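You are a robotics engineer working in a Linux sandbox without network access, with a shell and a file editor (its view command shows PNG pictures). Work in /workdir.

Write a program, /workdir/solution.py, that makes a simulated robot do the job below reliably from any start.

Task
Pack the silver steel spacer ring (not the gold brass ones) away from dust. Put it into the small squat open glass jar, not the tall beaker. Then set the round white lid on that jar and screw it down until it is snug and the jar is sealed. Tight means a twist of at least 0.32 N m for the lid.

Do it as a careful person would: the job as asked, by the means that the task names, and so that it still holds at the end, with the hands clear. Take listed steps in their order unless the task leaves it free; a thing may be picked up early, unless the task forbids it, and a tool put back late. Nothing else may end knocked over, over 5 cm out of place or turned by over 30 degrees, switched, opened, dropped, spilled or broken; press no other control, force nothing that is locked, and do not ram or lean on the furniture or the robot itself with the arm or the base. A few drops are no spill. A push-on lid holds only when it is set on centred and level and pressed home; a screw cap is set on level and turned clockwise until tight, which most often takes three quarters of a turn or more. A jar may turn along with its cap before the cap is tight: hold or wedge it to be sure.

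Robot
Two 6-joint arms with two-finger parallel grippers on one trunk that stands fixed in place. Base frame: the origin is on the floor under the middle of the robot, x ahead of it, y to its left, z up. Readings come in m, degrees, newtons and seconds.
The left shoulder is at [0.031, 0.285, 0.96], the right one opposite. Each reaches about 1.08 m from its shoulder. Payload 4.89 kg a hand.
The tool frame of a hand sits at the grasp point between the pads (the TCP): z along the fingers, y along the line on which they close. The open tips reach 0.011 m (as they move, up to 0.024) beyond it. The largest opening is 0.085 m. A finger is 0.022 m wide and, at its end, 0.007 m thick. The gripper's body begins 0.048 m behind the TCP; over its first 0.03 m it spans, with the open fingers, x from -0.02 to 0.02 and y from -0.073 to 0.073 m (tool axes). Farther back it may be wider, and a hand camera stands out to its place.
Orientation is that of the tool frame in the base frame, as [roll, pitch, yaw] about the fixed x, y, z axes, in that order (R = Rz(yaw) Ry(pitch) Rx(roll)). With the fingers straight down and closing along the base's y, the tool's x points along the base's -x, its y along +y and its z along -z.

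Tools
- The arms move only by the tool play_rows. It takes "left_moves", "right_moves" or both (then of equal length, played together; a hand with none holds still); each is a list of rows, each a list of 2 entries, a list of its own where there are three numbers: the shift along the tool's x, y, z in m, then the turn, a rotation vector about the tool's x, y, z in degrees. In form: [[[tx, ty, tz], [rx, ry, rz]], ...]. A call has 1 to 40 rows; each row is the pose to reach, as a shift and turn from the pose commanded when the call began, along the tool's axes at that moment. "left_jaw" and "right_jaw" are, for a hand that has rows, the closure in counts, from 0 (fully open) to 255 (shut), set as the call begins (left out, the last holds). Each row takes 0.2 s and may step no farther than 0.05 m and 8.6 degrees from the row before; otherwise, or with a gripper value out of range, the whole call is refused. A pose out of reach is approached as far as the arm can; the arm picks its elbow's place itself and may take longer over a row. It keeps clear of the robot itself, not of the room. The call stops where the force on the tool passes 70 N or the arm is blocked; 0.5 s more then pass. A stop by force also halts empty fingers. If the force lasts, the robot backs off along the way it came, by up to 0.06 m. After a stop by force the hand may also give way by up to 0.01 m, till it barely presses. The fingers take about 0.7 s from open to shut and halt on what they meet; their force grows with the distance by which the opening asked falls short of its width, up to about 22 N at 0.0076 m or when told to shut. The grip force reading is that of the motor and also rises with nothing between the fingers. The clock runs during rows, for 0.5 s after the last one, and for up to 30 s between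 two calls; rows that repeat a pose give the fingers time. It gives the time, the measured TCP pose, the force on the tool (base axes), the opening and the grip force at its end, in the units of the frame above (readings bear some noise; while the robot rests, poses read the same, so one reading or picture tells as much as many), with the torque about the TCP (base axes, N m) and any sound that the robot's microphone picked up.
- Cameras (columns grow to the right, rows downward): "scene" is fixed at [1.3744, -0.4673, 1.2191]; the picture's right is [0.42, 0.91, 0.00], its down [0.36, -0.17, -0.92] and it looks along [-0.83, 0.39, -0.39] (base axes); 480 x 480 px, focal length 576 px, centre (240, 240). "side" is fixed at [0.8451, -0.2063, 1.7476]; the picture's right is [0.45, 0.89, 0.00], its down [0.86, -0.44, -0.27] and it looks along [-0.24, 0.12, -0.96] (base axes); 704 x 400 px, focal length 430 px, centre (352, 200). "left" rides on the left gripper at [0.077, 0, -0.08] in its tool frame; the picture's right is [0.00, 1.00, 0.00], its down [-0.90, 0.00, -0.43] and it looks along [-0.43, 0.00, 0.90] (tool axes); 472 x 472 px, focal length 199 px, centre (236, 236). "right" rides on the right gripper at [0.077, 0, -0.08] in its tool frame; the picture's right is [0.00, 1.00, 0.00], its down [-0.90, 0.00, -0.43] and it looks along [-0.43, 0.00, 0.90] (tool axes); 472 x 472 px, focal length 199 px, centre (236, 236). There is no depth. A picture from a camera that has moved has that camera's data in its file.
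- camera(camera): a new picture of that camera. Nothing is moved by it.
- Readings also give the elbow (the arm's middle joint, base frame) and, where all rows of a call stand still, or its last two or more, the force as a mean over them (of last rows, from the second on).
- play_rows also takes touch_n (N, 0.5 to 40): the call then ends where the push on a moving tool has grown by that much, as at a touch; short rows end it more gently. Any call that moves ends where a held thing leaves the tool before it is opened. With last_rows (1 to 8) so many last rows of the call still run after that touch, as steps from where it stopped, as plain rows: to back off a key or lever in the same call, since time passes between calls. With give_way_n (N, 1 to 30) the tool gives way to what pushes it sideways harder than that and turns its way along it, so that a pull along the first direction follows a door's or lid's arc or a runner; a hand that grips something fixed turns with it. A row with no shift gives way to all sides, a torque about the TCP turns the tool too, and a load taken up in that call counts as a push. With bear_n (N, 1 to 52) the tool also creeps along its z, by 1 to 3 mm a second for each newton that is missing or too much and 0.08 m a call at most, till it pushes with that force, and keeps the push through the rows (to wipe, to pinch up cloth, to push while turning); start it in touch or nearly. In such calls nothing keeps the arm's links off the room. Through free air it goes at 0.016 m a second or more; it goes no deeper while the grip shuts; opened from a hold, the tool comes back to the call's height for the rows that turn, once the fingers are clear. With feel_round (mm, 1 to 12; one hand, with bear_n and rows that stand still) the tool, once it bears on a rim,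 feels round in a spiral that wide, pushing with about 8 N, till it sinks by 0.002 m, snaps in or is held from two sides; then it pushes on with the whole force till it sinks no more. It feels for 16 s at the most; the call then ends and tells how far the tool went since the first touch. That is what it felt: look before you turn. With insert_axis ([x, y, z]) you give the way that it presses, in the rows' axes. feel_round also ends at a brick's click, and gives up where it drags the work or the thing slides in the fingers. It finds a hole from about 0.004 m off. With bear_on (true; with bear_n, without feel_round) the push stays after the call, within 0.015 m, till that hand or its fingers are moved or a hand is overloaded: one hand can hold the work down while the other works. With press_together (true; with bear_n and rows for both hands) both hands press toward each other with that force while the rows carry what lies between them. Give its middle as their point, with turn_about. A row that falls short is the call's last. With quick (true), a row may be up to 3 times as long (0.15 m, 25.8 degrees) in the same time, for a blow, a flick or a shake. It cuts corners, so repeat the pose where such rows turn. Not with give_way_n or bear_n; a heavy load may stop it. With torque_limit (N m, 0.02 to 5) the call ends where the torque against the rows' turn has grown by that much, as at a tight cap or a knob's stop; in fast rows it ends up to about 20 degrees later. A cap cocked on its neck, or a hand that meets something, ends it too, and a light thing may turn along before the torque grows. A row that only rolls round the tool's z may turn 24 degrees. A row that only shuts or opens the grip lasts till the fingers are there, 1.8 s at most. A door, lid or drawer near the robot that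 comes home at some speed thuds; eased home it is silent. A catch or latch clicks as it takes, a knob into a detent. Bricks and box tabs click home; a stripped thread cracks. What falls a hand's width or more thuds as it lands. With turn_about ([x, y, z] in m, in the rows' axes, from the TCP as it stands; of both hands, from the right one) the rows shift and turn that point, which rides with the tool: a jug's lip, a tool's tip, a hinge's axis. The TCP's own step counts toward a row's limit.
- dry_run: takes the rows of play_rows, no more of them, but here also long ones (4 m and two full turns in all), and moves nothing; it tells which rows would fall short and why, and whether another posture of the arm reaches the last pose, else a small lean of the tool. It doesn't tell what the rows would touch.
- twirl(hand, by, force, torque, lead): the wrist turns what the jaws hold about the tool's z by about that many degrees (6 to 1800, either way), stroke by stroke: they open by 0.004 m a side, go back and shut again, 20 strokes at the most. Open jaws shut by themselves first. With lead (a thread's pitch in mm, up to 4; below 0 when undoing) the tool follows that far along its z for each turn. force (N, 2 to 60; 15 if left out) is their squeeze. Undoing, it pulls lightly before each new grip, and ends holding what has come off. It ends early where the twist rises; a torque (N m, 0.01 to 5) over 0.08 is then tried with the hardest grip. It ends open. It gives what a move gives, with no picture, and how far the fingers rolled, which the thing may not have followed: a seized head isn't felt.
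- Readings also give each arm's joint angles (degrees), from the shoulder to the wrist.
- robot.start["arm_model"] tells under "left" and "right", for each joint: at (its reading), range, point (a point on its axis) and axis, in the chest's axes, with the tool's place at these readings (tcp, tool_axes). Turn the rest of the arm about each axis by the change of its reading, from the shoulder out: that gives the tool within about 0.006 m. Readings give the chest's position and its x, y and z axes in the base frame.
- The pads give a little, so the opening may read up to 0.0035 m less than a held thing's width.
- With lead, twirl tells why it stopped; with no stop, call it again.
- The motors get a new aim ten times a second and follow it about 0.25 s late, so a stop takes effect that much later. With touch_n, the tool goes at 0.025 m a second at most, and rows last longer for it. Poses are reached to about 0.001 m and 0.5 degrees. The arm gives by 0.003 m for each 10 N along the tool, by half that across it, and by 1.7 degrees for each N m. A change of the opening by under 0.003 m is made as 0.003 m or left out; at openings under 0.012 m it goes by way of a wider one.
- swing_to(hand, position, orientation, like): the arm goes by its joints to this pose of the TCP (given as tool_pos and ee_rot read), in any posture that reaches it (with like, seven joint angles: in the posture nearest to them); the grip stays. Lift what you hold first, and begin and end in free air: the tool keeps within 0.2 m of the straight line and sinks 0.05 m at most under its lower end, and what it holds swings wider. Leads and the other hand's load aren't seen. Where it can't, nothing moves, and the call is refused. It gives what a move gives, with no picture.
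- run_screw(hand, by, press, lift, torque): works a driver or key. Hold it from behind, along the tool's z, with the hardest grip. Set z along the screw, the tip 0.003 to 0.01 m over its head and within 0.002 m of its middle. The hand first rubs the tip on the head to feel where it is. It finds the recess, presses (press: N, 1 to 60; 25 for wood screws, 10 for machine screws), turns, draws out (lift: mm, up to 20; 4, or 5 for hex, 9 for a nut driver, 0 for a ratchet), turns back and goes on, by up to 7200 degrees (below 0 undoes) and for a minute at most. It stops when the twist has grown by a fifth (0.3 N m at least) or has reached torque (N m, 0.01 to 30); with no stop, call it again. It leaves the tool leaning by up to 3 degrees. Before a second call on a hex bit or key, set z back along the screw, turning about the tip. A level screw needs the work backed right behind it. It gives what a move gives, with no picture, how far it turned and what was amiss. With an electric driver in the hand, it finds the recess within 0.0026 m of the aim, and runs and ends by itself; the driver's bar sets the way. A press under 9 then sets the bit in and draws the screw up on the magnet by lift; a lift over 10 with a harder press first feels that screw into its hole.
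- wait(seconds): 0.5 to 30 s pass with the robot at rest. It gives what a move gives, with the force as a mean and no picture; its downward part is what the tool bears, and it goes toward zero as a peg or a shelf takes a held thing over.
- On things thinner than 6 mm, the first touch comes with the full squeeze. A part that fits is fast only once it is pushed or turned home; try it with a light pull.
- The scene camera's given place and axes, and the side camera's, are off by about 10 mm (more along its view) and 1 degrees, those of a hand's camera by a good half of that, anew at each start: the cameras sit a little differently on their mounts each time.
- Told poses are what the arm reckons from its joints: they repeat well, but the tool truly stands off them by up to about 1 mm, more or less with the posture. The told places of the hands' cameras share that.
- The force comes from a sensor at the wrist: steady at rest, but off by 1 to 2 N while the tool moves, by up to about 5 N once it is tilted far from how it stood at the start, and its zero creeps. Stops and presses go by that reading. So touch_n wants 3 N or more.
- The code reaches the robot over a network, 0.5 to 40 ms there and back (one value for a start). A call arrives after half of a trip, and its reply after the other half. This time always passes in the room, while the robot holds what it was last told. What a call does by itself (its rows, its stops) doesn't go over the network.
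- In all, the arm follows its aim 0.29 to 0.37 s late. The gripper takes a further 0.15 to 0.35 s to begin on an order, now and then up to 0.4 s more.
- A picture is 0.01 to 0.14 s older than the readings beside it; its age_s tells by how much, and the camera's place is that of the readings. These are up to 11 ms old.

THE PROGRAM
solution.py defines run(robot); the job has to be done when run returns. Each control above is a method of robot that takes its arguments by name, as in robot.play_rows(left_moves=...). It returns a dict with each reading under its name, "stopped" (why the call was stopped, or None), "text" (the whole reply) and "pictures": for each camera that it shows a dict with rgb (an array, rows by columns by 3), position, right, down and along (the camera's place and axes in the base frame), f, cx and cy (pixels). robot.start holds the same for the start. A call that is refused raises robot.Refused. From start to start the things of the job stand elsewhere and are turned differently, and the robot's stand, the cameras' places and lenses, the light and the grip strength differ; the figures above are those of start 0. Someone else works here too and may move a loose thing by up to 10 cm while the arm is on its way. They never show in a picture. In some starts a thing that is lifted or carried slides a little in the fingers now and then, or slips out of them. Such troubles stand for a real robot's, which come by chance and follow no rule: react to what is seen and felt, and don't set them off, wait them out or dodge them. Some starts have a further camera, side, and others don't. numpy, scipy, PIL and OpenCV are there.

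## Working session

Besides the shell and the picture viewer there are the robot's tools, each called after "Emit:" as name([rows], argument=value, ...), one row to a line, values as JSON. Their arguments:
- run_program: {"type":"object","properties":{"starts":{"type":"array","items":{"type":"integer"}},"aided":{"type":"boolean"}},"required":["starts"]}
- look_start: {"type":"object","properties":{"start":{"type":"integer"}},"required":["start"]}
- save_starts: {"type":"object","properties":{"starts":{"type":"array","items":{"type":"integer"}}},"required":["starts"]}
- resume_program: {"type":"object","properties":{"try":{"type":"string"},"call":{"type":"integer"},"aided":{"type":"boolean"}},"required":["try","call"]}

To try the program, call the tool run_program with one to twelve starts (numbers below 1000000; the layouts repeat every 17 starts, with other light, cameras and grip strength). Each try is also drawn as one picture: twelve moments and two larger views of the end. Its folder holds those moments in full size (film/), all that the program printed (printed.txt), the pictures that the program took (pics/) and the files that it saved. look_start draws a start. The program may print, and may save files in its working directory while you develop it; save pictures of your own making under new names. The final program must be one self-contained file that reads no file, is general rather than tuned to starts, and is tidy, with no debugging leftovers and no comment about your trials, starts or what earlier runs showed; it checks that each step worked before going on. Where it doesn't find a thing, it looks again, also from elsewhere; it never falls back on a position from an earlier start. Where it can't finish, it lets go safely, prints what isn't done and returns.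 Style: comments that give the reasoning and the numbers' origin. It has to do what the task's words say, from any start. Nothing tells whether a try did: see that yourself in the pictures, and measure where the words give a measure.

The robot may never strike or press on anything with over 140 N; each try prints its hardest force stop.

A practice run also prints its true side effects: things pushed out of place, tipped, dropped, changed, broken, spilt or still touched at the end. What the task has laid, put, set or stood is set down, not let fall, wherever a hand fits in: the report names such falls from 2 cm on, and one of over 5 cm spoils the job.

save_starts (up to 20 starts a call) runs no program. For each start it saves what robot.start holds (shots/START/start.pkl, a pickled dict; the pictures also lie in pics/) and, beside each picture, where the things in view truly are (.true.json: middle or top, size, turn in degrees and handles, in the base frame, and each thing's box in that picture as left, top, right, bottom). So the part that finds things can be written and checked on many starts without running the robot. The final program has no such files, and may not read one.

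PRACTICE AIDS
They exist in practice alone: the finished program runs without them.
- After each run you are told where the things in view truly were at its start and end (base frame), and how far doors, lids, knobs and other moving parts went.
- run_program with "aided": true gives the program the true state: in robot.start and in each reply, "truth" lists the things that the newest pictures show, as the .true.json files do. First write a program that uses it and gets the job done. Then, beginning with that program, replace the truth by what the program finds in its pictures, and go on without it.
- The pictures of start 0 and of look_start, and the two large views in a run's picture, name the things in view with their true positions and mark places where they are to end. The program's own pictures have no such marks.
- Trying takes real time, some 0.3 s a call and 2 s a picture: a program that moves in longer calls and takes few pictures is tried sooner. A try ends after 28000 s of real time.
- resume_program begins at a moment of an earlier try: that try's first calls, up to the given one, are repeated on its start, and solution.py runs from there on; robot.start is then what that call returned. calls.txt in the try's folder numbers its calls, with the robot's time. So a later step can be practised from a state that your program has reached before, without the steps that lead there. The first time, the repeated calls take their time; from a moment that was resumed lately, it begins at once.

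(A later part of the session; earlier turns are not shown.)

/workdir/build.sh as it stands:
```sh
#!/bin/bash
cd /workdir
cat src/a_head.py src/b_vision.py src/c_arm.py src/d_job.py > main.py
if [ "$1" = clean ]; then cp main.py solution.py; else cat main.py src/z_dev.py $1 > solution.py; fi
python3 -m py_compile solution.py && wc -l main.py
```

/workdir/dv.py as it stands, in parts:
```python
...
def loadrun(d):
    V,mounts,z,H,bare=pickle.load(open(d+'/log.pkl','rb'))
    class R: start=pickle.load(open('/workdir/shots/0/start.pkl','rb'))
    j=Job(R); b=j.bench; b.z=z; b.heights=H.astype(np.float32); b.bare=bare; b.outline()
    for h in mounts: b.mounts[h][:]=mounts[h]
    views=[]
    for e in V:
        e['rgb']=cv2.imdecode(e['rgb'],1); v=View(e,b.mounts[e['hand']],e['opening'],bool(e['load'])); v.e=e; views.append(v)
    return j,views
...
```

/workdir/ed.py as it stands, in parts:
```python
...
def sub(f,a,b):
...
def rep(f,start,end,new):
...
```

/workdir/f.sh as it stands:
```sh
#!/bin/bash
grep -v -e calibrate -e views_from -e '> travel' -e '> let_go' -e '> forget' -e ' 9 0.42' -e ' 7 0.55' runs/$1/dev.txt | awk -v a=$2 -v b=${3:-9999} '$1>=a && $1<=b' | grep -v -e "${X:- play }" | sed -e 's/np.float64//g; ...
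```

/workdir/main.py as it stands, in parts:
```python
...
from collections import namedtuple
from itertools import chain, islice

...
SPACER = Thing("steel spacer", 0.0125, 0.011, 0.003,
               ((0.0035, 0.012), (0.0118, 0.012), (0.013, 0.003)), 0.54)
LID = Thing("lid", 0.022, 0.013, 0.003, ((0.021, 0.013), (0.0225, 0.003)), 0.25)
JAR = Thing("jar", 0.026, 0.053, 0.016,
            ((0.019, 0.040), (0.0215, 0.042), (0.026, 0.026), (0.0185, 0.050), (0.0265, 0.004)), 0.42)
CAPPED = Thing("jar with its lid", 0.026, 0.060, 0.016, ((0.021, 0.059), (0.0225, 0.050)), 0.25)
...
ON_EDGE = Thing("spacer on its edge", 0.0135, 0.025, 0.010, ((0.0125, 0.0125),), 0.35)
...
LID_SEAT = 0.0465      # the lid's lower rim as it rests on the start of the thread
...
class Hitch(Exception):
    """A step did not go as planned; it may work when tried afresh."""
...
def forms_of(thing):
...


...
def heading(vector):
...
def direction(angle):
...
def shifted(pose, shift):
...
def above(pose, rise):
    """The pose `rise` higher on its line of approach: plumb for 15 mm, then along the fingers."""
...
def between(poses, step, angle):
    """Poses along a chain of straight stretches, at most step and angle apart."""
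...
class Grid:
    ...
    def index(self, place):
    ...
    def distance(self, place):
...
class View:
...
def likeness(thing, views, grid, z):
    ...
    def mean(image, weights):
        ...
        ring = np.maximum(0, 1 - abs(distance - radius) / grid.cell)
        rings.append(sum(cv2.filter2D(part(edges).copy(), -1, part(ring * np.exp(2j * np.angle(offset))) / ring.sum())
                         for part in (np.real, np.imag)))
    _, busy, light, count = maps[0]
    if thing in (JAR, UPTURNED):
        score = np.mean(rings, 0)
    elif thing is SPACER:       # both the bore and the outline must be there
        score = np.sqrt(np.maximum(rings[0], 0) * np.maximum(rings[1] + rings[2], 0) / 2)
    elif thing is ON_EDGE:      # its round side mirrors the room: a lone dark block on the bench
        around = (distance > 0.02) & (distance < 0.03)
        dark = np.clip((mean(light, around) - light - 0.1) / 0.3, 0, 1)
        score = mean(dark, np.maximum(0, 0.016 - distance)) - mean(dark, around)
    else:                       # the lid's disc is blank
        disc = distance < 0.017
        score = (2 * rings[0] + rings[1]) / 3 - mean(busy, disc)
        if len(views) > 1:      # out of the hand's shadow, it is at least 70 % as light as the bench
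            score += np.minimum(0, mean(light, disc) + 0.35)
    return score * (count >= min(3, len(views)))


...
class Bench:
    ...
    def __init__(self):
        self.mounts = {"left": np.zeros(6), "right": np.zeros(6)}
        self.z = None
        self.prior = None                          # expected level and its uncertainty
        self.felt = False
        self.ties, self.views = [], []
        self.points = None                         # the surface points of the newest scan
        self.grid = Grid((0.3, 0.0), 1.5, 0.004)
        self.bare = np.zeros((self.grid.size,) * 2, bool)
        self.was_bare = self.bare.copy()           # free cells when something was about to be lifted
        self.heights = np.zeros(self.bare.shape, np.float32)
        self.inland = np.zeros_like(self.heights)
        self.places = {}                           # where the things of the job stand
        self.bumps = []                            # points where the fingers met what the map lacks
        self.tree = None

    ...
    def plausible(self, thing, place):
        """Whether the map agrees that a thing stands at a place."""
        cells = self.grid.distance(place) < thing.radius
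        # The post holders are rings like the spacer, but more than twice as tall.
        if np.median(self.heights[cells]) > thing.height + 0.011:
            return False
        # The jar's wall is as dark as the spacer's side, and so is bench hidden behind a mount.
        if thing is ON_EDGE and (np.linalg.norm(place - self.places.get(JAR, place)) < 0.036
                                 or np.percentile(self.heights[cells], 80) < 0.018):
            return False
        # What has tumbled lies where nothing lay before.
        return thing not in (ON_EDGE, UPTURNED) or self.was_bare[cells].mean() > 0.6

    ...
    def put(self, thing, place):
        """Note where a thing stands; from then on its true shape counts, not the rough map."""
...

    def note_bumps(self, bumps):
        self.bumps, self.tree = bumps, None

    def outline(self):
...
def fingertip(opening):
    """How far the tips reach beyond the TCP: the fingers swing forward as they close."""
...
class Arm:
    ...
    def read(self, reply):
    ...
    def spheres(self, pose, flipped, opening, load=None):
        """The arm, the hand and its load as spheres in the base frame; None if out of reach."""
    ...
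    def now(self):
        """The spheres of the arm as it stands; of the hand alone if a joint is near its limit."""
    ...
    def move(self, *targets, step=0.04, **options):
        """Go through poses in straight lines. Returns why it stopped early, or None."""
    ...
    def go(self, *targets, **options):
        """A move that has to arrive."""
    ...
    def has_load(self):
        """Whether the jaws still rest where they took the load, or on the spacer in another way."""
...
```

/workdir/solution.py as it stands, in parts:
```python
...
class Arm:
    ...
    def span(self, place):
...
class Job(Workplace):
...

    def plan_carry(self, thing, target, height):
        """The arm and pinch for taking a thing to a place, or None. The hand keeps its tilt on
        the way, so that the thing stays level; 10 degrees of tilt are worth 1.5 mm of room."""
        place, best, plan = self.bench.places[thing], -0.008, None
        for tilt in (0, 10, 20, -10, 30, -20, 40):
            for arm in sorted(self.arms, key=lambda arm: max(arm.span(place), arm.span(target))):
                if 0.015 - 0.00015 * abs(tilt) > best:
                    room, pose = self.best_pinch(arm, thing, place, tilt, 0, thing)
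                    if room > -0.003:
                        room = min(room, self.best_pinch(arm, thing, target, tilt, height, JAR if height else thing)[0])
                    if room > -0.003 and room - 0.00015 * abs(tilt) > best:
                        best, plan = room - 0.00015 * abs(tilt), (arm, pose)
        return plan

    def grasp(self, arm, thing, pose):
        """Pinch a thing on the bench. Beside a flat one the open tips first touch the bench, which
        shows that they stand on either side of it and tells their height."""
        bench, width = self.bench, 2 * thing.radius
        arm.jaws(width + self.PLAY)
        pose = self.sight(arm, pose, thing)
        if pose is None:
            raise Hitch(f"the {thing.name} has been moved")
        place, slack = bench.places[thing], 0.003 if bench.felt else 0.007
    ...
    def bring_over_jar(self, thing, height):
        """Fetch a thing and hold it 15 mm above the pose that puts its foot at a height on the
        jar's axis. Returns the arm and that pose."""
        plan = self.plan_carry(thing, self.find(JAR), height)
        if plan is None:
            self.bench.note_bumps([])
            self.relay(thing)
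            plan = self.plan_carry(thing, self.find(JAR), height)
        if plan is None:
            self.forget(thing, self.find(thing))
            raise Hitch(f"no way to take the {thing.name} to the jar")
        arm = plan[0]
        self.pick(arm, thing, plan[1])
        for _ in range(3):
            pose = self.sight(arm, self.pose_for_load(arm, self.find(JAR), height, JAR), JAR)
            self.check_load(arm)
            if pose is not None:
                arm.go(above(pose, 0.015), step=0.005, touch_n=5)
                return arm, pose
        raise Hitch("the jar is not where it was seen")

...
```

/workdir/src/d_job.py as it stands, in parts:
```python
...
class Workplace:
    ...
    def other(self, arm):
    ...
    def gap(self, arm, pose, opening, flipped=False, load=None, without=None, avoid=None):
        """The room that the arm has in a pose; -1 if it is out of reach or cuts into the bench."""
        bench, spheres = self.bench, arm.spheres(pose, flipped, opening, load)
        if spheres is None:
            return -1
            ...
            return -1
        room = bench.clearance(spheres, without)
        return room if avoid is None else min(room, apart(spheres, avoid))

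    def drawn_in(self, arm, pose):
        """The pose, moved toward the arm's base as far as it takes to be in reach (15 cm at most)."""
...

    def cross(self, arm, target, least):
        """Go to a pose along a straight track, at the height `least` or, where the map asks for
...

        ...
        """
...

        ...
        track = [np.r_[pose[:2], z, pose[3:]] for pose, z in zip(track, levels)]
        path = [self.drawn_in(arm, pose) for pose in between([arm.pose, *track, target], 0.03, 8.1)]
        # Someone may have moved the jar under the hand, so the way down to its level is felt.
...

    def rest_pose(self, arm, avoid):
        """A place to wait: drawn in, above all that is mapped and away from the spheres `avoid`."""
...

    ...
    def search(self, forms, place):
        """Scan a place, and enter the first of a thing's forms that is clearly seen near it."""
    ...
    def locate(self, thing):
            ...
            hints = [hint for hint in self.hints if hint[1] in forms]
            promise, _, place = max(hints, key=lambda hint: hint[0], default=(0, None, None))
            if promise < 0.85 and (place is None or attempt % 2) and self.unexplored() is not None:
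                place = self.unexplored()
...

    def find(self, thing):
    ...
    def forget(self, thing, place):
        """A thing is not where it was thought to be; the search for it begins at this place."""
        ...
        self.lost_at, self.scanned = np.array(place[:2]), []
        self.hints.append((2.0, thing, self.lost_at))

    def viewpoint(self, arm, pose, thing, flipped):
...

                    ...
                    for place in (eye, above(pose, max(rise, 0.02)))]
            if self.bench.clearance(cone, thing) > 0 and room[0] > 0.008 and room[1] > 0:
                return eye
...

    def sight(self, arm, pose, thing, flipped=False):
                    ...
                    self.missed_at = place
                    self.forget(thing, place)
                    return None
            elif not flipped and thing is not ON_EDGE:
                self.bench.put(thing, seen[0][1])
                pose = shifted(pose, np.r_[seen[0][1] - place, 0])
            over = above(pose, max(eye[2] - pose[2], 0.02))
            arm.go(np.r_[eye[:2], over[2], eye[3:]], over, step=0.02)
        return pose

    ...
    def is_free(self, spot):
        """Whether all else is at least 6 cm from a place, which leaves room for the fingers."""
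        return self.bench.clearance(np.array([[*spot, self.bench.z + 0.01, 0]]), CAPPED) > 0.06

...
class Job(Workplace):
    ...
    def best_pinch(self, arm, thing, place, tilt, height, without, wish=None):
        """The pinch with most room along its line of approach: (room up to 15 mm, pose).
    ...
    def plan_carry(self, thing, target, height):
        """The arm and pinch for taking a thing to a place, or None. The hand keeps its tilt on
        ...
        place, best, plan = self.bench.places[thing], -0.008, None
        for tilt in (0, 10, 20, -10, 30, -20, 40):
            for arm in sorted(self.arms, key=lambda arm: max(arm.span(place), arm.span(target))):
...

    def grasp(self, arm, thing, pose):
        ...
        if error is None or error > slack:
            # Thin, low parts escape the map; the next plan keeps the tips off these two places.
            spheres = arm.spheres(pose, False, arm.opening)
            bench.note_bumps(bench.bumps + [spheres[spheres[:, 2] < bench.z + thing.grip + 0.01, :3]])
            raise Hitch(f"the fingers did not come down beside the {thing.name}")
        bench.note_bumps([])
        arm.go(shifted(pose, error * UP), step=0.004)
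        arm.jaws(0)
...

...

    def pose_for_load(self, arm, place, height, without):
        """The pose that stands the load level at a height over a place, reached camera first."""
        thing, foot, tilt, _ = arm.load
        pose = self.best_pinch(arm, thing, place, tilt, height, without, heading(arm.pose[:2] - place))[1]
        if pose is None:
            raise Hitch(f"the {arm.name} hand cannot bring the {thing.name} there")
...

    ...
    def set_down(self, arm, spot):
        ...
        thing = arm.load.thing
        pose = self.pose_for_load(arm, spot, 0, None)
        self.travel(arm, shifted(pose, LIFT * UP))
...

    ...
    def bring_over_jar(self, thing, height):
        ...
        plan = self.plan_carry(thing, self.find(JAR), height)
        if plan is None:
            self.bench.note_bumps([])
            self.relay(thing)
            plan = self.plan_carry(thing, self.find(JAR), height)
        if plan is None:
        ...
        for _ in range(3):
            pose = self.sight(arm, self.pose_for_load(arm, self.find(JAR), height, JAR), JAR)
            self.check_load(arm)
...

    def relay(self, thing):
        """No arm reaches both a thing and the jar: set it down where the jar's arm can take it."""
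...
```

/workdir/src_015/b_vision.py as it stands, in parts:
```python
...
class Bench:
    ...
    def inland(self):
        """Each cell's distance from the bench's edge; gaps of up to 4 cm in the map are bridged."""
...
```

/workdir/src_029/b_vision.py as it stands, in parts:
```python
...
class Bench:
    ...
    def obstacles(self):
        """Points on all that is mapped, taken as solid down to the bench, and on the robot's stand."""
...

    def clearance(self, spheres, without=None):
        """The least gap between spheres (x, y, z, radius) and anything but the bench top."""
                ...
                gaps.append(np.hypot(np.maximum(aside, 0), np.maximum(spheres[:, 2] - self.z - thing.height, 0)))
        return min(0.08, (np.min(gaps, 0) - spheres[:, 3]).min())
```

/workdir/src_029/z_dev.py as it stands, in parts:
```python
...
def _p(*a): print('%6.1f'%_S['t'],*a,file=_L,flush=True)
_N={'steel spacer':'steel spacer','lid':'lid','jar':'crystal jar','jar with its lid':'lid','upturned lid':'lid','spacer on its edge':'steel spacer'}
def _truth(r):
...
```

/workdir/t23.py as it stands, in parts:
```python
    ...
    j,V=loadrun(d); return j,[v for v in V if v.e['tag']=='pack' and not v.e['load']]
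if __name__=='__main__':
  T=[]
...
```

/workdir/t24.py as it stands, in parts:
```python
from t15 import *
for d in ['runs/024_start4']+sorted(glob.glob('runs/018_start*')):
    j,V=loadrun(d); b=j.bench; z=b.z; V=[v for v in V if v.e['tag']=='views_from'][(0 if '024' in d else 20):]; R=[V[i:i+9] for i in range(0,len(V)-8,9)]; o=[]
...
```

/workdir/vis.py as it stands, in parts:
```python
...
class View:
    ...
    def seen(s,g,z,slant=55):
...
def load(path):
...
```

```bash
cd /workdir; X=zzz W=140 ./f.sh 029_start36 0 | awk '/> cover/{f=1} f' | grep -e 'see jar 1' -e '= sight jar' -e INHAND -e '= seat' -e '= feel' -e '! ' | head -40 | cut -c1-200;  W=240 ./f.sh 029_start35 0 | grep -e '= sight' | sed 's/\[.*\] cer/cer/' 
```

```text
 353.6 = feel_down 0.0001358737913355057
 361.0 INHAND lid [ 0.4 -0.7 -0.9] tilt 0
 361.0 see jar 1 0.008 [0.75 ERR -2.3 -1.6]
 363.4 = sight jar [ 0.7969 0.0304 0.8318 1.3303 0.  -10.3 ] cer [0.798 0.033 0.769] y18 t0 jar [0.801 0.032 0.786] y120 t0 lid [0.797 0.03 
 368.2 = feel_down 0.006636045347949815
 371.5 = feel_down 0.006536045347949826
 374.6 = feel_down 0.006536045347949826
 377.8 = feel_down 0.006536045347949826
 381.1 = feel_down 0.006736045347949804
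 384.4 = feel_down 0.006436045347949726
 387.7 = feel_down 0.006636045347949815
 390.8 = feel_down 0.006436045347949726
 394.2 = feel_down 0.006736045347949804
 397.4 = feel_down 0.006336045347949737
 400.7 = feel_down 0.006536045347949826
 403.8 = feel_down 0.006536045347949826
 407.1 = feel_down 0.006636045347949815
 410.2 = feel_down 0.006436045347949726
 413.5 = feel_down 0.006836045347949793
 416.5 = feel_down 0.006336045347949737
 419.9 = feel_down 0.006636045347949815
 423.0 = feel_down 0.006536045347949826
 426.1 = feel_down 0.006636045347949815
 429.4 = feel_down 0.006436045347949726
 432.8 = feel_down 0.006336045347949737
 436.1 = feel_down 0.006436045347949726
 439.1 = feel_down 0.006736045347949804
 442.5 = feel_down 0.006436045347949726
 445.7 = feel_down 0.006536045347949826
 449.0 = feel_down 0.006536045347949826
 452.3 = feel_down 0.006436045347949726
 455.6 = feel_down 0.006136045347949759
 459.0 = feel_down 0.006536045347949826
 462.3 = feel_down 0.006736045347949804
 465.5 = feel_down 0.006436045347949726
 468.8 = feel_down 0.006536045347949826
 472.1 = feel_down 0.006536045347949826
 475.3 = feel_down 0.006436045347949726
 478.6 = feel_down 0.006536045347949826
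 481.8 = feel_down 0.006436045347949726
 185.4 = sight steel spacer cer [0.81 0.083 0.765] y175 t0 jar [0.895 0.172 0.786] y-150 t0 lid [ 0.95 -0.02 0.766] y-90 t0
 204.0 = sight jar cer [0.896 0.172 0.835] y58 t0 jar [0.895 0.172 0.786] y-150 t0 lid [ 0.95 -0.02 0.766] y-90 t0
 333.1 = sight lid cer [0.896 0.171 0.769] y75 t0 jar [0.895 0.172 0.786] y-150 t0 lid [ 0.95 -0.02 0.766] y-90 t0
 352.4 = sight jar cer [0.896 0.171 0.769] y75 t0 jar [0.895 0.172 0.786] y-150 t0 lid [0.896 0.172 0.833] y-151 t0
 370.8 = sight jar with its lid cer [0.896 0.17 0.769] y75 t0 jar [0.896 0.171 0.786] y-150 t0 lid [0.896 0.171 0.813] y-151 t0
 417.8 = sight jar with its lid cer [0.9 0.098 0.769] y175 t0 jar [0.9 0.098 0.786] y-49 t0 lid [0.9 0.098 0.813] y-50 t0
 436.6 = sight jar with its lid cer [0.9 0.099 0.769] y176 t0 jar [0.899 0.099 0.786] y-48 t0 lid [0.899 0.099 0.813] y-49 t0
 517.6 = sight jar with its lid cer [0.901 0.098 0.769] y177 t0 jar [0.901 0.098 0.786] y-48 t0 lid [0.901 0.098 0.81 ] y53 t0
```

```bash
cd /workdir; cat > t29.py <<'E'
import glob,re,numpy as np
rows=[]
for d in sorted(glob.glob('runs/02[69]_start*')+glob.glob('runs/01[58]_start*')):
    last=None; ih=None
    for l in open(d+'/dev.txt'):
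        m=re.search(r"see jar 9 0.01 \[\('[\d.]+', 'ERR ([-\d.]+) ([-\d.]+)",l)
        if m: last=np.array([float(m[1]),float(m[2])])
        m=re.search(r"see jar 1 0.008 \[\('([\d.]+)', 'ERR ([-\d.]+) ([-\d.]+)",l)
        if m and last is not None: rows.append([*last,float(m[2]),float(m[3])]); 
r=np.array(rows); r=r[np.hypot(*(r[:,:2]-r[:,2:]).T)<4.5]; print(len(r))
for w in (0,0.3,0.5,0.7,1): e=np.hypot(*((1-w)*r[:,:2]+w*r[:,2:]).T); print(w,e.mean().round(2),np.percentile(e,90).round(2),e.max().round(2))
print(r.mean(0))
for d in sorted(glob.glob('runs/02[69]_start*')):
    n=0;out=[]
    for l in open(d+'/dev.txt'):
        if '= sight (' in l and "'jar'," in l: n=0
        if '= feel_down' in l: n+=1
        if '= seat' in l: out.append(n)
    print(d[-9:],out,end='; ')
E
python3 t29.py
cat > t30.py <<'E'
from dv import *
import re
T={0:((.814,-.4),(.73,.132),(.9,-.07)),1:((.81,.083),(.895,.172),(.95,-.02)),2:((.752,-.091),(.801,.032),(.9,.03)),3:((.802,-.276),(.924,-.121),(.95,-.02)),4:((.78,-.084),(.81,.025),(.95,-.02)),5:((.588,-.1),(.246,.15),(.4,.13)),6:((.969,-.378),(.807,.077),(.95,-.07)),7:((.795,-.254),(.815,.098),(.95,-.07)),8:((.961,.631),(.594,.59),(.721,.693)),9:((.907,-.165),(.791,.223),(.95,.03)),10:((.929,-.075),(.798,.199),(.9,.03)),11:((.908,-.154),(.983,.333),(.95,.03)),12:((.892,-.197),(.76,.183),(.9,.03)),13:((.829,-.194),(.946,.084),(.95,-.02)),14:((.771,-.244),(.745,.009),(.9,-.02)),15:((.855,-.22),(.762,-.023),(.9,.03)),16:((.826,.079),(.898,.129),(.9,.03))}
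if __name__=='__main__':
  for d in sorted(glob.glob('runs/0*_start*')):
    try: V=pickle.load(open(d+'/log.pkl','rb'))[0]
    except Exception: continue
    if int(d[5:8])<10: continue
    last={}
    for e in V:
        for n,t in e['T'].items():
            c=np.array(t['centre'])
            if n in last and e['load'] is None and 0.06<np.linalg.norm(c-last[n][0])<0.11 and abs(c[2]-last[n][0][2])<0.002 and not last[n][1] and np.linalg.norm(last[n][0][:2]-T[int(d.split('start')[1])%17][['steel spacer','crystal jar','lid'].index(n)])<0.004:
                print(d[5:],n,last[n][0][:2],(c-last[n][0])[:2])
            last[n]=c,e['load'] is not None
E
python3 t30.py
```

```text
33
0 0.82 1.37 1.75
0.3 0.73 1.09 1.58
0.5 0.77 1.43 1.59
0.7 0.9 1.73 2.05
1 1.14 2.24 2.8
[ 0.14545455  0.07272727 -0.16363636 -0.14242424]
6_start10 [13]; 6_start12 [1]; 6_start14 [1]; 6_start15 [1]; 6_start16 [1]; 6_start34 [3]; 6_start38 [4]; 6_start39 []; 6_start40 [1]; 6_start42 [12]; 6_start45 [1]; 26_start9 [1]; 9_start35 [1]; 9_start36 [40, 3]; 9_start37 [1]; 9_start39 []; 9_start41 [1]; 9_start42 []; 9_start43 []; 9_start44 [7]; 9_start47 [1]; 9_start56 [1]; Traceback (most recent call last):
  File "/workdir/t30.py", line 11, in <module>
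    for n,t in e['T'].items():
               ~^^^^^
KeyError: 'T'
```

```bash
cd /workdir; sed -i "s/e\['T'\].items()/e.get('T',{}).items()/; s/e\['load'\] is None/e.get('load') is None/; s/e\['load'\] is not None/e.get('load') is not None/" t30.py; python3 t30.py | awk '!s[substr($0,4)]++'; ls -d runs/01[0-9]_* | sed 's/runs\///' | tr '\n' ' '
```

```text
015_start8 steel spacer [0.961 0.631] [-0.094  0.027]
018_start1 steel spacer [0.81  0.083] [-0.014 -0.087]
018_start13 steel spacer [ 0.829 -0.194] [-0.044 -0.069]
018_start13 crystal jar [0.946 0.085] [-0.087 -0.005]
018_start3 crystal jar [ 0.925 -0.121] [-0.084  0.001]
018_start5 crystal jar [0.247 0.151] [0.053 0.069]
018_start9 lid [0.95 0.03] [-0.068  0.051]
019_start0 steel spacer [ 0.814 -0.4  ] [-0.054 -0.059]
019_start0 lid [ 0.9  -0.07] [-0.081 -0.03 ]
019_start2 steel spacer [ 0.752 -0.091] [ 0.013 -0.082]
019_start4 crystal jar [0.81  0.025] [ 0.039 -0.059]
019_start4 steel spacer [ 0.78  -0.084] [ 0.02  -0.096]
019_start7 steel spacer [ 0.795 -0.254] [0.005 0.073]
019_start7 lid [ 0.95 -0.07] [-0.051 -0.07 ]
026_start10 steel spacer [ 0.929 -0.075] [-0.072  0.046]
026_start9 steel spacer [ 0.907 -0.165] [-0.024  0.08 ]
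029_start35 crystal jar [0.896 0.171] [ 0.004 -0.073]
029_start37 crystal jar [ 0.925 -0.121] [-0.086 -0.04 ]
029_start39 steel spacer [ 0.588 -0.1  ] [-0.062  0.012]
029_start42 steel spacer [0.961 0.631] [0.063 0.067]
029_start43 steel spacer [ 0.907 -0.165] [-0.025  0.062]
029_start44 steel spacer [ 0.929 -0.075] [0.034 0.069]
029_start47 crystal jar [0.946 0.084] [-0.066 -0.004]
029_start56 steel spacer [ 0.588 -0.1  ] [-0.068 -0.027]
029_start56 crystal jar [0.246 0.15 ] [ 0.014 -0.089]
010_start17 010_start18 010_start22 010_start23 010_start25 010_start28 011_start0 011_start1 011_start5 011_start8 012_start1 013_start1 014_start1 015_start0 015_start1 015_start5 015_start8 016_start8 017_start8 018_start1 018_start10 018_start11 018_start13 018_start2 018_start3 018_start4 018_start5 018_start6 018_start7 018_start8 018_start9 019_start0 019_start2 019_start4 019_start7 
```

```bash
cd /workdir; cat ed.py; cat > e1.py <<'E'
from ed import *
sub(A,"from itertools import chain, islice","from itertools import chain, groupby, islice")
# per-sphere gaps, solid bumps
rep(B,"    def clearance(self, spheres, without=None):","        return min(0.08, (np.min(gaps, 0) - spheres[:, 3]).min())",'''    def gaps(self, spheres, without=None):
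        """The gaps, up to 8 cm, between spheres (x, y, z, radius) and anything but the bench top."""
        if self.tree is None:
            self.tree = cKDTree(self.obstacles())
        # The map is a cell too fat, and mounts are slimmer at the foot than they look from above.
        slim = np.where(spheres[:, 2] < self.z + 0.03, 0.003, 0)
        gaps = [self.tree.query(spheres[:, :3], distance_upper_bound=0.15)[0] + slim]
        for thing, place in self.places.items():
            if thing is not without:
                aside = np.linalg.norm(spheres[:, :2] - place, axis=1) - thing.radius
                gaps.append(np.hypot(np.maximum(aside, 0), np.maximum(spheres[:, 2] - self.z - thing.height, 0)))
        return np.minimum(0.08, np.min(gaps, 0) - spheres[:, 3])
''')
E
python3 - <<'E'
print(open('/workdir/src/b_vision.py').read().count('clearance'),open('/workdir/src/d_job.py').read().count('clearance'))
E
```

```text
A,B,C,D,Z='src/a_head.py','src/b_vision.py','src/c_arm.py','src/d_job.py','src/z_dev.py'
def sub(f,a,b):
    s=open(f).read(); assert s.count(a)==1,(s.count(a),f,a); open(f,'w').write(s.replace(a,b))
def rep(f,start,end,new):
    "replace from the start marker up to (not including) the end marker"
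    s=open(f).read(); assert s.count(start)==1,(s.count(start),start); i=s.index(start); j=len(s) if end is None else s.index(end,i+1)
    open(f,'w').write(s[:i]+new+s[j:])
1 3
```

```bash
cd /workdir; cat > e1.py <<'E'
from ed import *
sub(A,"from itertools import chain, islice","from itertools import chain, groupby, islice")
rep(B,"    def clearance(self, spheres, without=None):",None,'''    def gaps(self, spheres, without=None):
        """The gaps, up to 8 cm, between spheres (x, y, z, radius) and anything but the bench top."""
        if self.tree is None:
            self.tree = cKDTree(self.obstacles())
        # The map is a cell too fat, and mounts are slimmer at the foot than they look from above.
        slim = np.where(spheres[:, 2] < self.z + 0.03, 0.003, 0)
        gaps = [self.tree.query(spheres[:, :3], distance_upper_bound=0.15)[0] + slim]
        for thing, place in self.places.items():
            if thing is not without:
                aside = np.linalg.norm(spheres[:, :2] - place, axis=1) - thing.radius
                gaps.append(np.hypot(np.maximum(aside, 0), np.maximum(spheres[:, 2] - self.z - thing.height, 0)))
        return np.minimum(0.08, np.min(gaps, 0) - spheres[:, 3])
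''')
sub(B,'''    def note_bumps(self, bumps):
        self.bumps, self.tree = bumps, None
''','''    def note_touch(self, spheres):
        """The hand, filled by these spheres, has met what the map lacks: a thin part that stands
        out from the nearest mapped thing, or else something low under either fingertip."""
        gaps, bottoms = self.gaps(spheres), spheres[:, 2] - spheres[:, 3]
        met = (gaps < min(gaps.min() + 0.002, 0.015))
        if not met.any() or bottoms.min() < self.z + 0.025:
            met |= bottoms < bottoms.min() + 0.006
        self.bumps += [[(x, y, level) for level in np.arange(z, self.z - 0.006, -0.006)] for x, y, z, _ in spheres[met]]
        self.tree = None

    def clear_bumps(self):
        self.bumps, self.tree = [], None
''')
sub(B,'''        self.bumps = []                            # points where the fingers met what the map lacks
''','''        self.bumps = []                            # points where a hand met what the map lacks
        self.tried = np.empty((0, 2))              # places at which the spacer on its edge was tried for
''')
sub(B,'''        # What has tumbled lies''','''        # A dark block that twice could not be grasped is something else.
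        if thing is ON_EDGE and (np.linalg.norm(self.tried - place, axis=1) < 0.015).sum() > 1:
            return False
        # What has tumbled lies''')
sub(D,'''        room = bench.clearance(spheres, without)
''','''        # The other arm's shoulder circles round its base; the robot keeps 22 cm from that axis.
        aside = np.linalg.norm(spheres[:, :2] - self.other(arm).base[:2], axis=1) - spheres[:, 3]
        room = min(bench.gaps(spheres, without).min(), aside.min() - 0.22)
''')
rep(D,"        path = [self.drawn_in(arm, pose) for pose in between([arm.pose, *track, target]","    def rest_pose",'''        self.follow(arm, [self.drawn_in(arm, pose) for pose in between([arm.pose, *track, target], 0.03, 8.1)])

''')
sub(D,"    def cross(self, arm, target, least):",'''    def follow(self, arm, path):
        """Go along a path. The way is felt where the map leaves under 2 cm of room, and on the way
        down to the jar's level, since someone may have moved the jar under the hand."""
        def is_tight(stretch):
            before, pose = stretch
            return (pose[2] < min(self.bench.z + 0.09, before[2] - 0.005)
                    or self.gap(arm, pose, arm.opening, arm.flipped) < 0.02)

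        way = [arm.pose, *path]
        try:
            for tight, stretches in groupby(zip(way, path), is_tight):
                arm.go(*(pose for _, pose in stretches), **({"step": 0.005, "touch_n": 6} if tight else {}))
        except Hitch:
            if not arm.load or arm.has_load():     # something is in the way: note it and go back
                self.bench.note_touch(arm.now())
                reached = np.argmin([np.linalg.norm((pose - arm.pose) * (1, 1, 1, .002, .002, .002)) for pose in way])
                arm.move(*way[max(reached - 2, 0):max(reached, 1)][::-1], step=0.01)
            raise

    def cross(self, arm, target, least):''')
sub(D,'''            promise, _, place = max(hints, key=lambda hint: hint[0], default=(0, None, None))
''','''            # A sure sighting in the usual form goes before all in the other.
            promise, _, place = max(hints, key=lambda hint: (hint[1] is forms[0] and hint[0] > 1, hint[0]),
                                    default=(0, None, None))
''')
sub(D,'''        self.hints.append((2.0, thing, self.lost_at))''','''        self.hints.append((2.0, forms_of(thing)[0], self.lost_at))''')
sub(D,"if self.bench.clearance(cone, thing) > 0 and room[0] > 0.008 and room[1] > 0:","if self.bench.gaps(cone, thing).min() > 0 and room[0] > 0.015 and room[1] > 0:")
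sub(D,"return self.bench.clearance(np.array([[*spot, self.bench.z + 0.01, 0]]), CAPPED) > 0.06","return self.bench.gaps(np.array([[*spot, self.bench.z + 0.01, 0]]), CAPPED)[0] > 0.06")
sub(D,'''                self.bench.put(thing, seen[0][1])
                pose = shifted(pose, np.r_[seen[0][1] - place, 0])
            over = above(pose, max(eye[2] - pose[2], 0.02))
            arm.go(np.r_[eye[:2], over[2], eye[3:]], over, step=0.02)
''','''                # Scan and look are each good to 1 or 2 mm; where they agree, their mean is best.
                shift = seen[0][1] - place
                shift = shift / 2 if np.linalg.norm(shift) < 0.004 else shift
                self.bench.put(thing, place + shift)
                pose = shifted(pose, np.r_[shift, 0])
            over = above(pose, max(eye[2] - pose[2], 0.02))
            self.follow(arm, between([arm.pose, np.r_[eye[:2], over[2], eye[3:]], over], 0.02, 8))
''')
sub(D,"for tilt in (0, 10, 20, -10, 30, -20, 40):","for tilt in (0, 10, 20, -10, 25, 30, -20, 40, -30, -40):")
rep(D,"            # Thin, low parts escape the map;","            raise Hitch(f\"the fingers did not come","            bench.note_touch(arm.now())\n")
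sub(D,'''        bench.note_bumps([])
        arm.go(shifted(pose, error''','''        bench.clear_bumps()
        arm.go(shifted(pose, error''')
sub(D,'''        self.forget(thing, place)
        if thing is CAPPED:''','''        if thing is ON_EDGE:
            bench.tried = np.r_[bench.tried, [place]]
        self.forget(thing, place)
        if thing is CAPPED:''')
sub(D,'''        """The pose that stands the load level at a height over a place, reached camera first."""
        thing, foot, tilt, _ = arm.load
        pose = self.best_pinch(arm, thing, place, tilt, height, without, heading(arm.pose[:2] - place))[1]
''','''        """The pose that stands the load level at a height over a place. The jar is approached
        camera first; what is set down on the bench is turned as little as may be."""
        thing, foot, tilt, _ = arm.load
        wish = heading(arm.pose[:2] - place) if height else arm.pose[3]
        pose = self.best_pinch(arm, thing, place, tilt, height, JAR if height else None, wish)[1]
''')
sub(D,"def pose_for_load(self, arm, place, height, without):","def pose_for_load(self, arm, place, height):")
sub(D,"self.pose_for_load(arm, spot, 0, None)","self.pose_for_load(arm, spot, 0)")
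sub(D,"self.pose_for_load(arm, self.find(JAR), height, JAR)","self.pose_for_load(arm, self.find(JAR), height)")
sub(D,'''        if plan is None:
            self.bench.note_bumps([])
            self.relay(thing)
''','''        if plan is None and self.bench.bumps:      # they are guesses
            self.bench.clear_bumps()
            plan = self.plan_carry(thing, self.find(JAR), height)
        if plan is None:
            self.relay(thing)
''')
E
python3 e1.py; grep -n "clearance\|note_bumps" src/*.py; cat > t31.py <<'E'
from t30 import *
runs={int(d.split('start')[1])%17:d for d in sorted(glob.glob('runs/018_start*')+glob.glob('runs/02[69]_start*'))}
runs[0]='runs/026_start34'
part=int(sys.argv[1]); rng=np.random.default_rng(part)
for lay in sorted(runs)[part::2]:
    j,V=loadrun(runs[lay]); b=j.bench; P=[np.array(p) for p in T[lay]]; out=[]
    for p,r in zip(P,(.02,.034,.03)): b.heights[(b.grid.distance(p)<r)&(b.heights<0.08)]=0
    for t in V[-1].e['T'].values(): b.heights[(b.grid.distance(np.array(t['centre']))<.034)&(b.heights<0.08)]=0
    for k,thing in enumerate((SPACER,JAR,LID)):
        bad=[];n=0
        for a in np.arange(0,360,18):
            q=P[k]+rng.uniform(.06,.1)*direction(a)[:2]
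            b.places={t:p for t,p in zip((SPACER,JAR,LID),P) if t is not thing}; b.tree=None
            if b.gaps(np.array([[*q,b.z+h,thing.radius] for h in (0.005,thing.height,0.08)])).min()<0.004 or b.inland[b.grid.index(q)]<thing.radius: continue
            n+=1; b.put(thing,q); ok=True
            for th,h in ((SPACER,0.05),(LID,LID_SEAT)):
                if thing in(JAR,th):
                    if th is LID: b.places.pop(SPACER)
                    if not j.plan_carry(th,b.places[JAR],h):
                        direct=max(j.best_pinch(a_,th,b.places[th],tl,0,th)[0] for a_ in j.arms for tl in (0,10,20,25,30,40,-20))
                        tj=max(j.best_pinch(a_,th,b.places[JAR],tl,h,JAR)[0] for a_ in j.arms for tl in (0,10,20,25,30,40,-20))
                        if min(direct,tj)<-0.003: bad.append((th.name[:3],*np.round(q,3),round(direct,3),round(tj,3))); break
        out.append('%s %d/%d %s'%(thing.name[:3],len(bad),n,' '.join('(%s %.3f %.3f %.3f %.3f)'%x for x in bad)))
    print(lay,' | '.join(out),flush=True)
E
(timeout 560 python3 t31.py 0 > v/s0.txt 2>&1 &) ; timeout 560 python3 t31.py 1 > v/s1.txt 2>&1; cat v/s0.txt v/s1.txt
```

```text
0 ste 0/20  | jar 0/11  | lid 0/17 
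2 ste 0/13  | jar 0/11  | lid 0/13 
4 ste 0/11  | jar 0/11  | lid 0/16 
6 ste 0/18  | jar 0/13  | lid 0/18 
8 ste 3/12 (ste 1.035 0.685 -0.013 0.015) (ste 1.008 0.695 -0.013 0.015) (ste 0.990 0.719 -0.012 0.015) | jar 0/12  | lid 0/14 
10 ste 1/14 (ste 1.025 -0.075 -0.004 0.015) | jar 0/16  | lid 0/17 
12 ste 0/20  | jar 0/12  | lid 0/16 
14 ste 0/16  | jar 0/11  | lid 0/16 
16 ste 0/14  | jar 0/11  | lid 0/11 
1 ste 0/14  | jar 0/18  | lid 0/15 
3 ste 0/13  | jar 0/17  | lid 0/12 
5 ste 1/9 (ste 0.560 -0.187 -0.007 0.015) | jar 0/13  | lid 0/16 
7 ste 0/13  | jar 0/13  | lid 0/18 
9 ste 0/20  | jar 0/11  | lid 0/18 
11 ste 0/20  | jar 0/13  | lid 0/19 
13 ste 0/17  | jar 0/13  | lid 0/13 
15 ste 0/20  | jar 0/13  | lid 0/17 
```

```bash
cd /workdir; cat > e2.py <<'E'
from ed import *
rep(D,"    def plan_carry(","    def grasp(",'''    def plan_carry(self, thing, target, height, least=-0.003):
        """The arm and pinch for taking a thing to a place with the least room given, or None; the
        map is about 3 mm too fat. The hand keeps its tilt on the way, so that the thing stays
        level; 10 degrees of tilt are worth 1.5 mm of room."""
        place, best, plan = self.bench.places[thing], least - 0.006, None
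        for tilt in (0, 10, 20, -10, 25, 30, -20, 40, -30, -40):
            for arm in sorted(self.arms, key=lambda arm: max(arm.span(place), arm.span(target))):
                if 0.015 - 0.00015 * abs(tilt) > best:
                    room, pose = self.best_pinch(arm, thing, place, tilt, 0, thing)
                    if room > least:
                        room = min(room, self.best_pinch(arm, thing, target, tilt, height, JAR if height else thing)[0])
                    if room > least and room - 0.00015 * abs(tilt) > best:
                        best, plan = room - 0.00015 * abs(tilt), (arm, pose)
        return plan

''')
rep(D,"        if plan is None and self.bench.bumps:","        arm = plan[0]",'''        if plan is None:
            self.relay(thing)
            # Map and hand together may be drawn 15 mm too fat; the last resort is to feel for room.
            plan = self.plan_carry(thing, self.find(JAR), height, -0.015)
        if plan is None:
            self.bench.clear_bumps()
            self.forget(thing, self.find(thing))
            raise Hitch(f"no way to take the {thing.name} to the jar")
''')
E
python3 e2.py; ./build.sh; python3 -c "import ast;ast.parse(open('solution.py').read())"
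```

```text
1553 main.py
```

Emit:
run_program(starts=[39,56,42,43,36], aided=true)

```text
start 39: the program ran to its end; ended at 560 s after 272 calls; force stops 0; side effects: none; picture: runs/030_start39/film.png
truly, at the start (base frame, m): steel spacer middle [0.588, -0.1, 0.765], turned -19.0 degrees; crystal jar middle [0.246, 0.15, 0.786], turned 131.0 degrees; lid middle [0.535, 0.585, 0.943], turned -90.0 degrees; upper mirror knob middle [0.517, -0.032, 0.862], turned to 0.0 degrees (shut 0.0, open 120.0); deionised water bottle middle [0.535, 0.585, 0.854], turned -90.0 degrees; waveplate lever middle [0.564, -0.229, 0.854], turned to -0.0 degrees (shut 0.0, open 46.0); lab beaker middle [0.535, 0.49, 0.807], turned -90.0 degrees; lower mirror knob middle [0.541, -0.008, 0.828], turned to 0.0 degrees (shut 0.0, open 120.0); acrylic cleaner dish middle [0.621, 0.463, 0.772], turned -90.0 degrees; vent valve knob middle [0.732, 0.49, 0.819], turned to 0.0 degrees (shut 0.0, open 90.0); pump line valve knob middle [0.732, 0.415, 0.819], turned to 0.0 degrees (shut 0.0, open 90.0); thumbscrew middle [0.508, 0.333, 0.775], turned -90.0 degrees; sensor dust cap middle [0.771, -0.051, 0.845], turned -90.0 degrees; wiping sponge middle [0.61, 0.335, 0.776]; cured mirror middle [0.483, -0.2, 0.768], turned -98.0 degrees; thumbscrew middle [0.532, 0.31, 0.775], turned -90.0 degrees
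truly, at the end (base frame, m): steel spacer middle [0.247, 0.15, 0.769], turned -147.0 degrees; crystal jar middle [0.246, 0.149, 0.786], turned 128.0 degrees; beam shutter middle [0.56, -0.492, 0.865], slid to 0.0 (shut 0.0, open 0.025); filter wheel middle [0.584, -0.418, 0.845], turned to 0.0 degrees (shut 0.0, open 270.0); lab beaker middle [0.535, 0.49, 0.807], turned -90.0 degrees; deionised water bottle middle [0.535, 0.585, 0.854], turned -90.0 degrees; waveplate lever middle [0.564, -0.229, 0.854], turned to -0.0 degrees (shut 0.0, open 46.0); thumbscrew middle [0.508, 0.333, 0.775], turned -90.0 degrees; hex key middle [0.485, -0.34, 0.762], turned -90.0 degrees; thumbscrew middle [0.532, 0.31, 0.775], turned -90.0 degrees; thumbscrew middle [0.508, 0.287, 0.775], turned -90.0 degrees; screw tray middle [0.52, 0.3, 0.771], turned -90.0 degrees; beam block on its post middle [0.72, -0.41, 0.825], turned 0.0 degrees; wiping sponge middle [0.61, 0.335, 0.776]; acrylic cleaner dish middle [0.621, 0.463, 0.772], turned -90.0 degrees; red filter on its post middle [0.72, -0.485, 0.822], turned 0.0 degrees
truly, parts that move: upper mirror knob turns from 0 (shut) to 120 (open) degrees: 0 at the start, 0 to 0 on the way, 0 at the end; waveplate lever turns from 0 (shut) to 46 (open) degrees: -0 at the start, -0 to -0 on the way, -0 at the end; lower mirror knob turns from 0 (shut) to 120 (open) degrees: 0 at the start, 0 to 0 on the way, 0 at the end; vent valve knob turns from 0 (shut) to 90 (open) degrees: 0 at the start, 0 to 0 on the way, 0 at the end; pump line valve knob turns from 0 (shut) to 90 (open) degrees: 0 at the start, 0 to 0 on the way, 0 at the end; filter wheel turns from 0 (shut) to 270 (open) degrees: 0 at the start, 0 to 0 on the way, 0 at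 the end; pump button slides from 0 (shut) to 4 (open) mm: -0 at the start, -0 to -0 on the way, -0 at the end; beam shutter slides from 0 (shut) to 25 (open) mm: 0 at the start, 0 to 0 on the way, 0 at the end
The spacer is in the jar; the lid was turned 264 degrees, to 0.54 N m.

start 56: the program ran to its end; ended at 476 s after 229 calls; force stops 0; side effects: none; picture: runs/030_start56/film.png
truly, at the start (base frame, m): steel spacer middle [0.588, -0.1, 0.765], turned -19.0 degrees; crystal jar middle [0.246, 0.15, 0.786], turned 131.0 degrees; lid middle [0.535, 0.585, 0.943], turned -90.0 degrees; upper mirror knob middle [0.517, -0.032, 0.862], turned to 0.0 degrees (shut 0.0, open 120.0); waveplate lever middle [0.564, -0.229, 0.854], turned to -0.0 degrees (shut 0.0, open 46.0); lower mirror knob middle [0.541, -0.008, 0.828], turned to 0.0 degrees (shut 0.0, open 120.0); pump line valve knob middle [0.732, 0.415, 0.819], turned to 0.0 degrees (shut 0.0, open 90.0); vent valve knob middle [0.732, 0.49, 0.819], turned to 0.0 degrees (shut 0.0, open 90.0); pump button middle [0.732, 0.345, 0.813], slid to -0.0 (shut 0.0, open 0.004); lab beaker middle [0.535, 0.49, 0.807], turned -90.0 degrees; deionised water bottle middle [0.535, 0.585, 0.854], turned -90.0 degrees; acrylic cleaner dish middle [0.621, 0.463, 0.772], turned -90.0 degrees; wiping sponge middle [0.61, 0.335, 0.776]; vacuum box lid middle [0.873, 0.42, 0.866], turned to -0.0 degrees (shut 0.0, open 100.0); sensor dust cap middle [0.771, -0.051, 0.845], turned -90.0 degrees; cured mirror middle [0.483, -0.2, 0.768], turned -98.0 degrees
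truly, at the end (base frame, m): steel spacer middle [0.249, 0.152, 0.769], turned -153.0 degrees; crystal jar middle [0.247, 0.151, 0.786], turned 128.0 degrees; lid middle [0.535, 0.585, 0.943], turned -90.0 degrees; beam shutter middle [0.56, -0.492, 0.865], slid to 0.0 (shut 0.0, open 0.025); filter wheel middle [0.584, -0.418, 0.845], turned to 0.0 degrees (shut 0.0, open 270.0); lab beaker middle [0.535, 0.49, 0.807], turned -90.0 degrees; deionised water bottle middle [0.535, 0.585, 0.854], turned -90.0 degrees; waveplate lever middle [0.564, -0.229, 0.854], turned to -0.0 degrees (shut 0.0, open 46.0); thumbscrew middle [0.508, 0.333, 0.775], turned -90.0 degrees; hex key middle [0.485, -0.34, 0.762], turned -90.0 degrees; thumbscrew middle [0.532, 0.31, 0.775], turned -90.0 degrees; thumbscrew middle [0.508, 0.287, 0.775], turned -90.0 degrees; screw tray middle [0.52, 0.3, 0.771], turned -90.0 degrees; beam block on its post middle [0.72, -0.41, 0.825], turned 0.0 degrees; wiping sponge middle [0.61, 0.335, 0.776]; acrylic cleaner dish middle [0.621, 0.463, 0.772], turned -90.0 degrees
truly, parts that move: upper mirror knob turns from 0 (shut) to 120 (open) degrees: 0 at the start, 0 to 0 on the way, 0 at the end; waveplate lever turns from 0 (shut) to 46 (open) degrees: -0 at the start, -0 to -0 on the way, -0 at the end; lower mirror knob turns from 0 (shut) to 120 (open) degrees: 0 at the start, 0 to 0 on the way, 0 at the end; pump line valve knob turns from 0 (shut) to 90 (open) degrees: 0 at the start, 0 to 0 on the way, 0 at the end; vent valve knob turns from 0 (shut) to 90 (open) degrees: 0 at the start, 0 to 0 on the way, 0 at the end; pump button slides from 0 (shut) to 4 (open) mm: -0 at the start, -0 to -0 on the way, -0 at the end; vacuum box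 lid turns from 0 (shut) to 100 (open) degrees: -0 at the start, -0 to -0 on the way, -0 at the end; filter wheel turns from 0 (shut) to 270 (open) degrees: 0 at the start, 0 to 0 on the way, 0 at the end
The spacer is in the jar; the lid was turned 265 degrees, to 0.51 N m.

start 42: the program ran to its end; ended at 555 s after 268 calls; force stops 0; side effects: none; picture: runs/030_start42/film.png
truly, at the start (base frame, m): steel spacer middle [0.961, 0.631, 0.765], turned -15.0 degrees; crystal jar middle [0.594, 0.59, 0.786], turned 158.0 degrees
truly, at the end (base frame, m): steel spacer middle [0.594, 0.591, 0.769], turned -47.0 degrees; crystal jar middle [0.594, 0.59, 0.786], turned 170.0 degrees; lid middle [0.594, 0.59, 0.81], turned 72.0 degrees
truly, parts that move: upper mirror knob turns from 0 (shut) to 120 (open) degrees: 0 at the start, 0 to 0 on the way, 0 at the end; lower mirror knob turns from 0 (shut) to 120 (open) degrees: 0 at the start, 0 to 0 on the way, 0 at the end; waveplate lever turns from 0 (shut) to 46 (open) degrees: -0 at the start, -0 to -0 on the way, -0 at the end; filter wheel turns from 0 (shut) to 270 (open) degrees: 0 at the start, 0 to 0 on the way, 0 at the end; beam shutter slides from 0 (shut) to 25 (open) mm: 0 at the start, 0 to 0 on the way, 0 at the end
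The spacer is in the jar; the lid was turned 263 degrees, to 0.49 N m.

start 43: the program ran to its end; ended at 496 s after 255 calls; force stops 0; side effects: crystal jar was pushed out of place; crystal jar/cap is still touched; picture: runs/030_start43/film.png
truly, at the start (base frame, m): steel spacer middle [0.907, -0.165, 0.765], turned 14.0 degrees; crystal jar middle [0.791, 0.223, 0.786], turned -9.0 degrees
truly, at the end (base frame, m): steel spacer middle [0.923, 0.358, 0.797], turned 99.0 degrees; crystal jar middle [0.923, 0.359, 0.814], turned 62.0 degrees; lid middle [0.923, 0.359, 0.84], turned -108.0 degrees; lab beaker middle [1.085, 0.39, 0.807], turned -90.0 degrees; thumbscrew middle [1.058, 0.233, 0.775], turned -90.0 degrees; deionised water bottle middle [1.085, 0.485, 0.854], turned -90.0 degrees; lid middle [1.085, 0.485, 0.943], turned -90.0 degrees; thumbscrew middle [1.082, 0.21, 0.775], turned -90.0 degrees; screw tray middle [1.07, 0.2, 0.771], turned -90.0 degrees; thumbscrew middle [1.058, 0.187, 0.775], turned -90.0 degrees; acrylic cleaner dish middle [1.171, 0.363, 0.772], turned -90.0 degrees; thumbscrew middle [1.082, 0.164, 0.775], turned -90.0 degrees; wiping sponge middle [1.16, 0.235, 0.776]; long optical post middle [1.06, 0.08, 0.803], turned -90.0 degrees; drying tray middle [1.09, 0.63, 0.769], turned -90.0 degrees; freshly glued glass cube middle [1.14, 0.12, 0.775], turned -105.0 degrees
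truly, parts that move: upper mirror knob turns from 0 (shut) to 120 (open) degrees: 0 at the start, 0 to 0 on the way, 0 at the end; lower mirror knob turns from 0 (shut) to 120 (open) degrees: 0 at the start, 0 to 0 on the way, 0 at the end; waveplate lever turns from 0 (shut) to 46 (open) degrees: -0 at the start, -0 to -0 on the way, -0 at the end
 (stopped in row 9 (left hand): the held thing left the tool; the commanded pose is now the measured one)
Once more: the lid did not settle on the jar
Once more: the left arm stopped short (stopped in row 13 (left hand): the force on the tool changed by as much as was asked; the commanded pose now lies on the row's line, as far along as the tool got)
Once more: the left arm stopped short (stopped in row 9 (left hand): the force on the tool changed by as much as was asked; the commanded pose now lies on the row's line, as far along as the tool got)
Once more: the left arm stopped short (stopped in row 11 (left hand): the force on the tool changed by as much as was asked; the commanded pose now lies on the row's line, as far along as the tool got)
Once more: the left arm stopped short (stopped in row 10 (left hand): the force on the tool changed by as much as was asked; the commanded pose now lies on the row's line, as far along as the tool got)
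Once more: the left arm stopped short (stopped in row 10 (left hand): the force on the tool changed by as much as was asked; the commanded pose now lies on the row's line, as far along as the tool got)
Once more: the left arm stopped short (stopped in row 12 (left hand): the force on the tool changed by as much as was asked; the commanded pose now lies on the row's line, as far along as the tool got)
Once more: the left arm stopped short (stopped in row 11 (left hand): the force on the tool changed by as much as was asked; the commanded pose now lies on the row's line, as far along as the tool got)
Once more: the left arm stopped short (stopped in row 11 (left hand): the force on the tool changed by as much as was asked; the commanded pose now lies on the row's line, as far along as the tool got)
Once more: the left arm stopped short (stopped in row 10 (left hand): the force on the tool changed by as much as was asked; the commanded pose now lies on the row's line, as far along as the tool got)
Once more: the left arm stopped short (stopped in row 9 (left hand): the force on the tool changed by as much as was asked; the commanded pose now lies on the row's line, as far along as the tool got)
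Stopped: twelve attempts failed. Not done: setting the lid on, screwing the lid tight, putting the jar back.
The hands stay where they are: the left arm stopped short (stopped in row 11 (left hand): the force on the tool changed by as much as was asked; the commanded pose now lies on the row's line, as far along as the tool got)

start 36: the program ran to its end; ended at 434 s after 210 calls; force stops 0; side effects: none; picture: runs/030_start36/film.png
truly, at the start (base frame, m): steel spacer middle [0.752, -0.091, 0.765], turned 114.0 degrees; crystal jar middle [0.801, 0.032, 0.786], turned 120.0 degrees
truly, at the end (base frame, m): steel spacer middle [0.801, 0.031, 0.769], turned 17.0 degrees; crystal jar middle [0.801, 0.032, 0.786], turned 119.0 degrees
truly, parts that move: upper mirror knob turns from 0 (shut) to 120 (open) degrees: 0 at the start, 0 to 0 on the way, 0 at the end; lower mirror knob turns from 0 (shut) to 120 (open) degrees: 0 at the start, 0 to 0 on the way, 0 at the end; waveplate lever turns from 0 (shut) to 46 (open) degrees: -0 at the start, -0 to -0 on the way, -0 at the end
The spacer is in the jar; the lid was turned 262 degrees, to 0.48 N m.
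```

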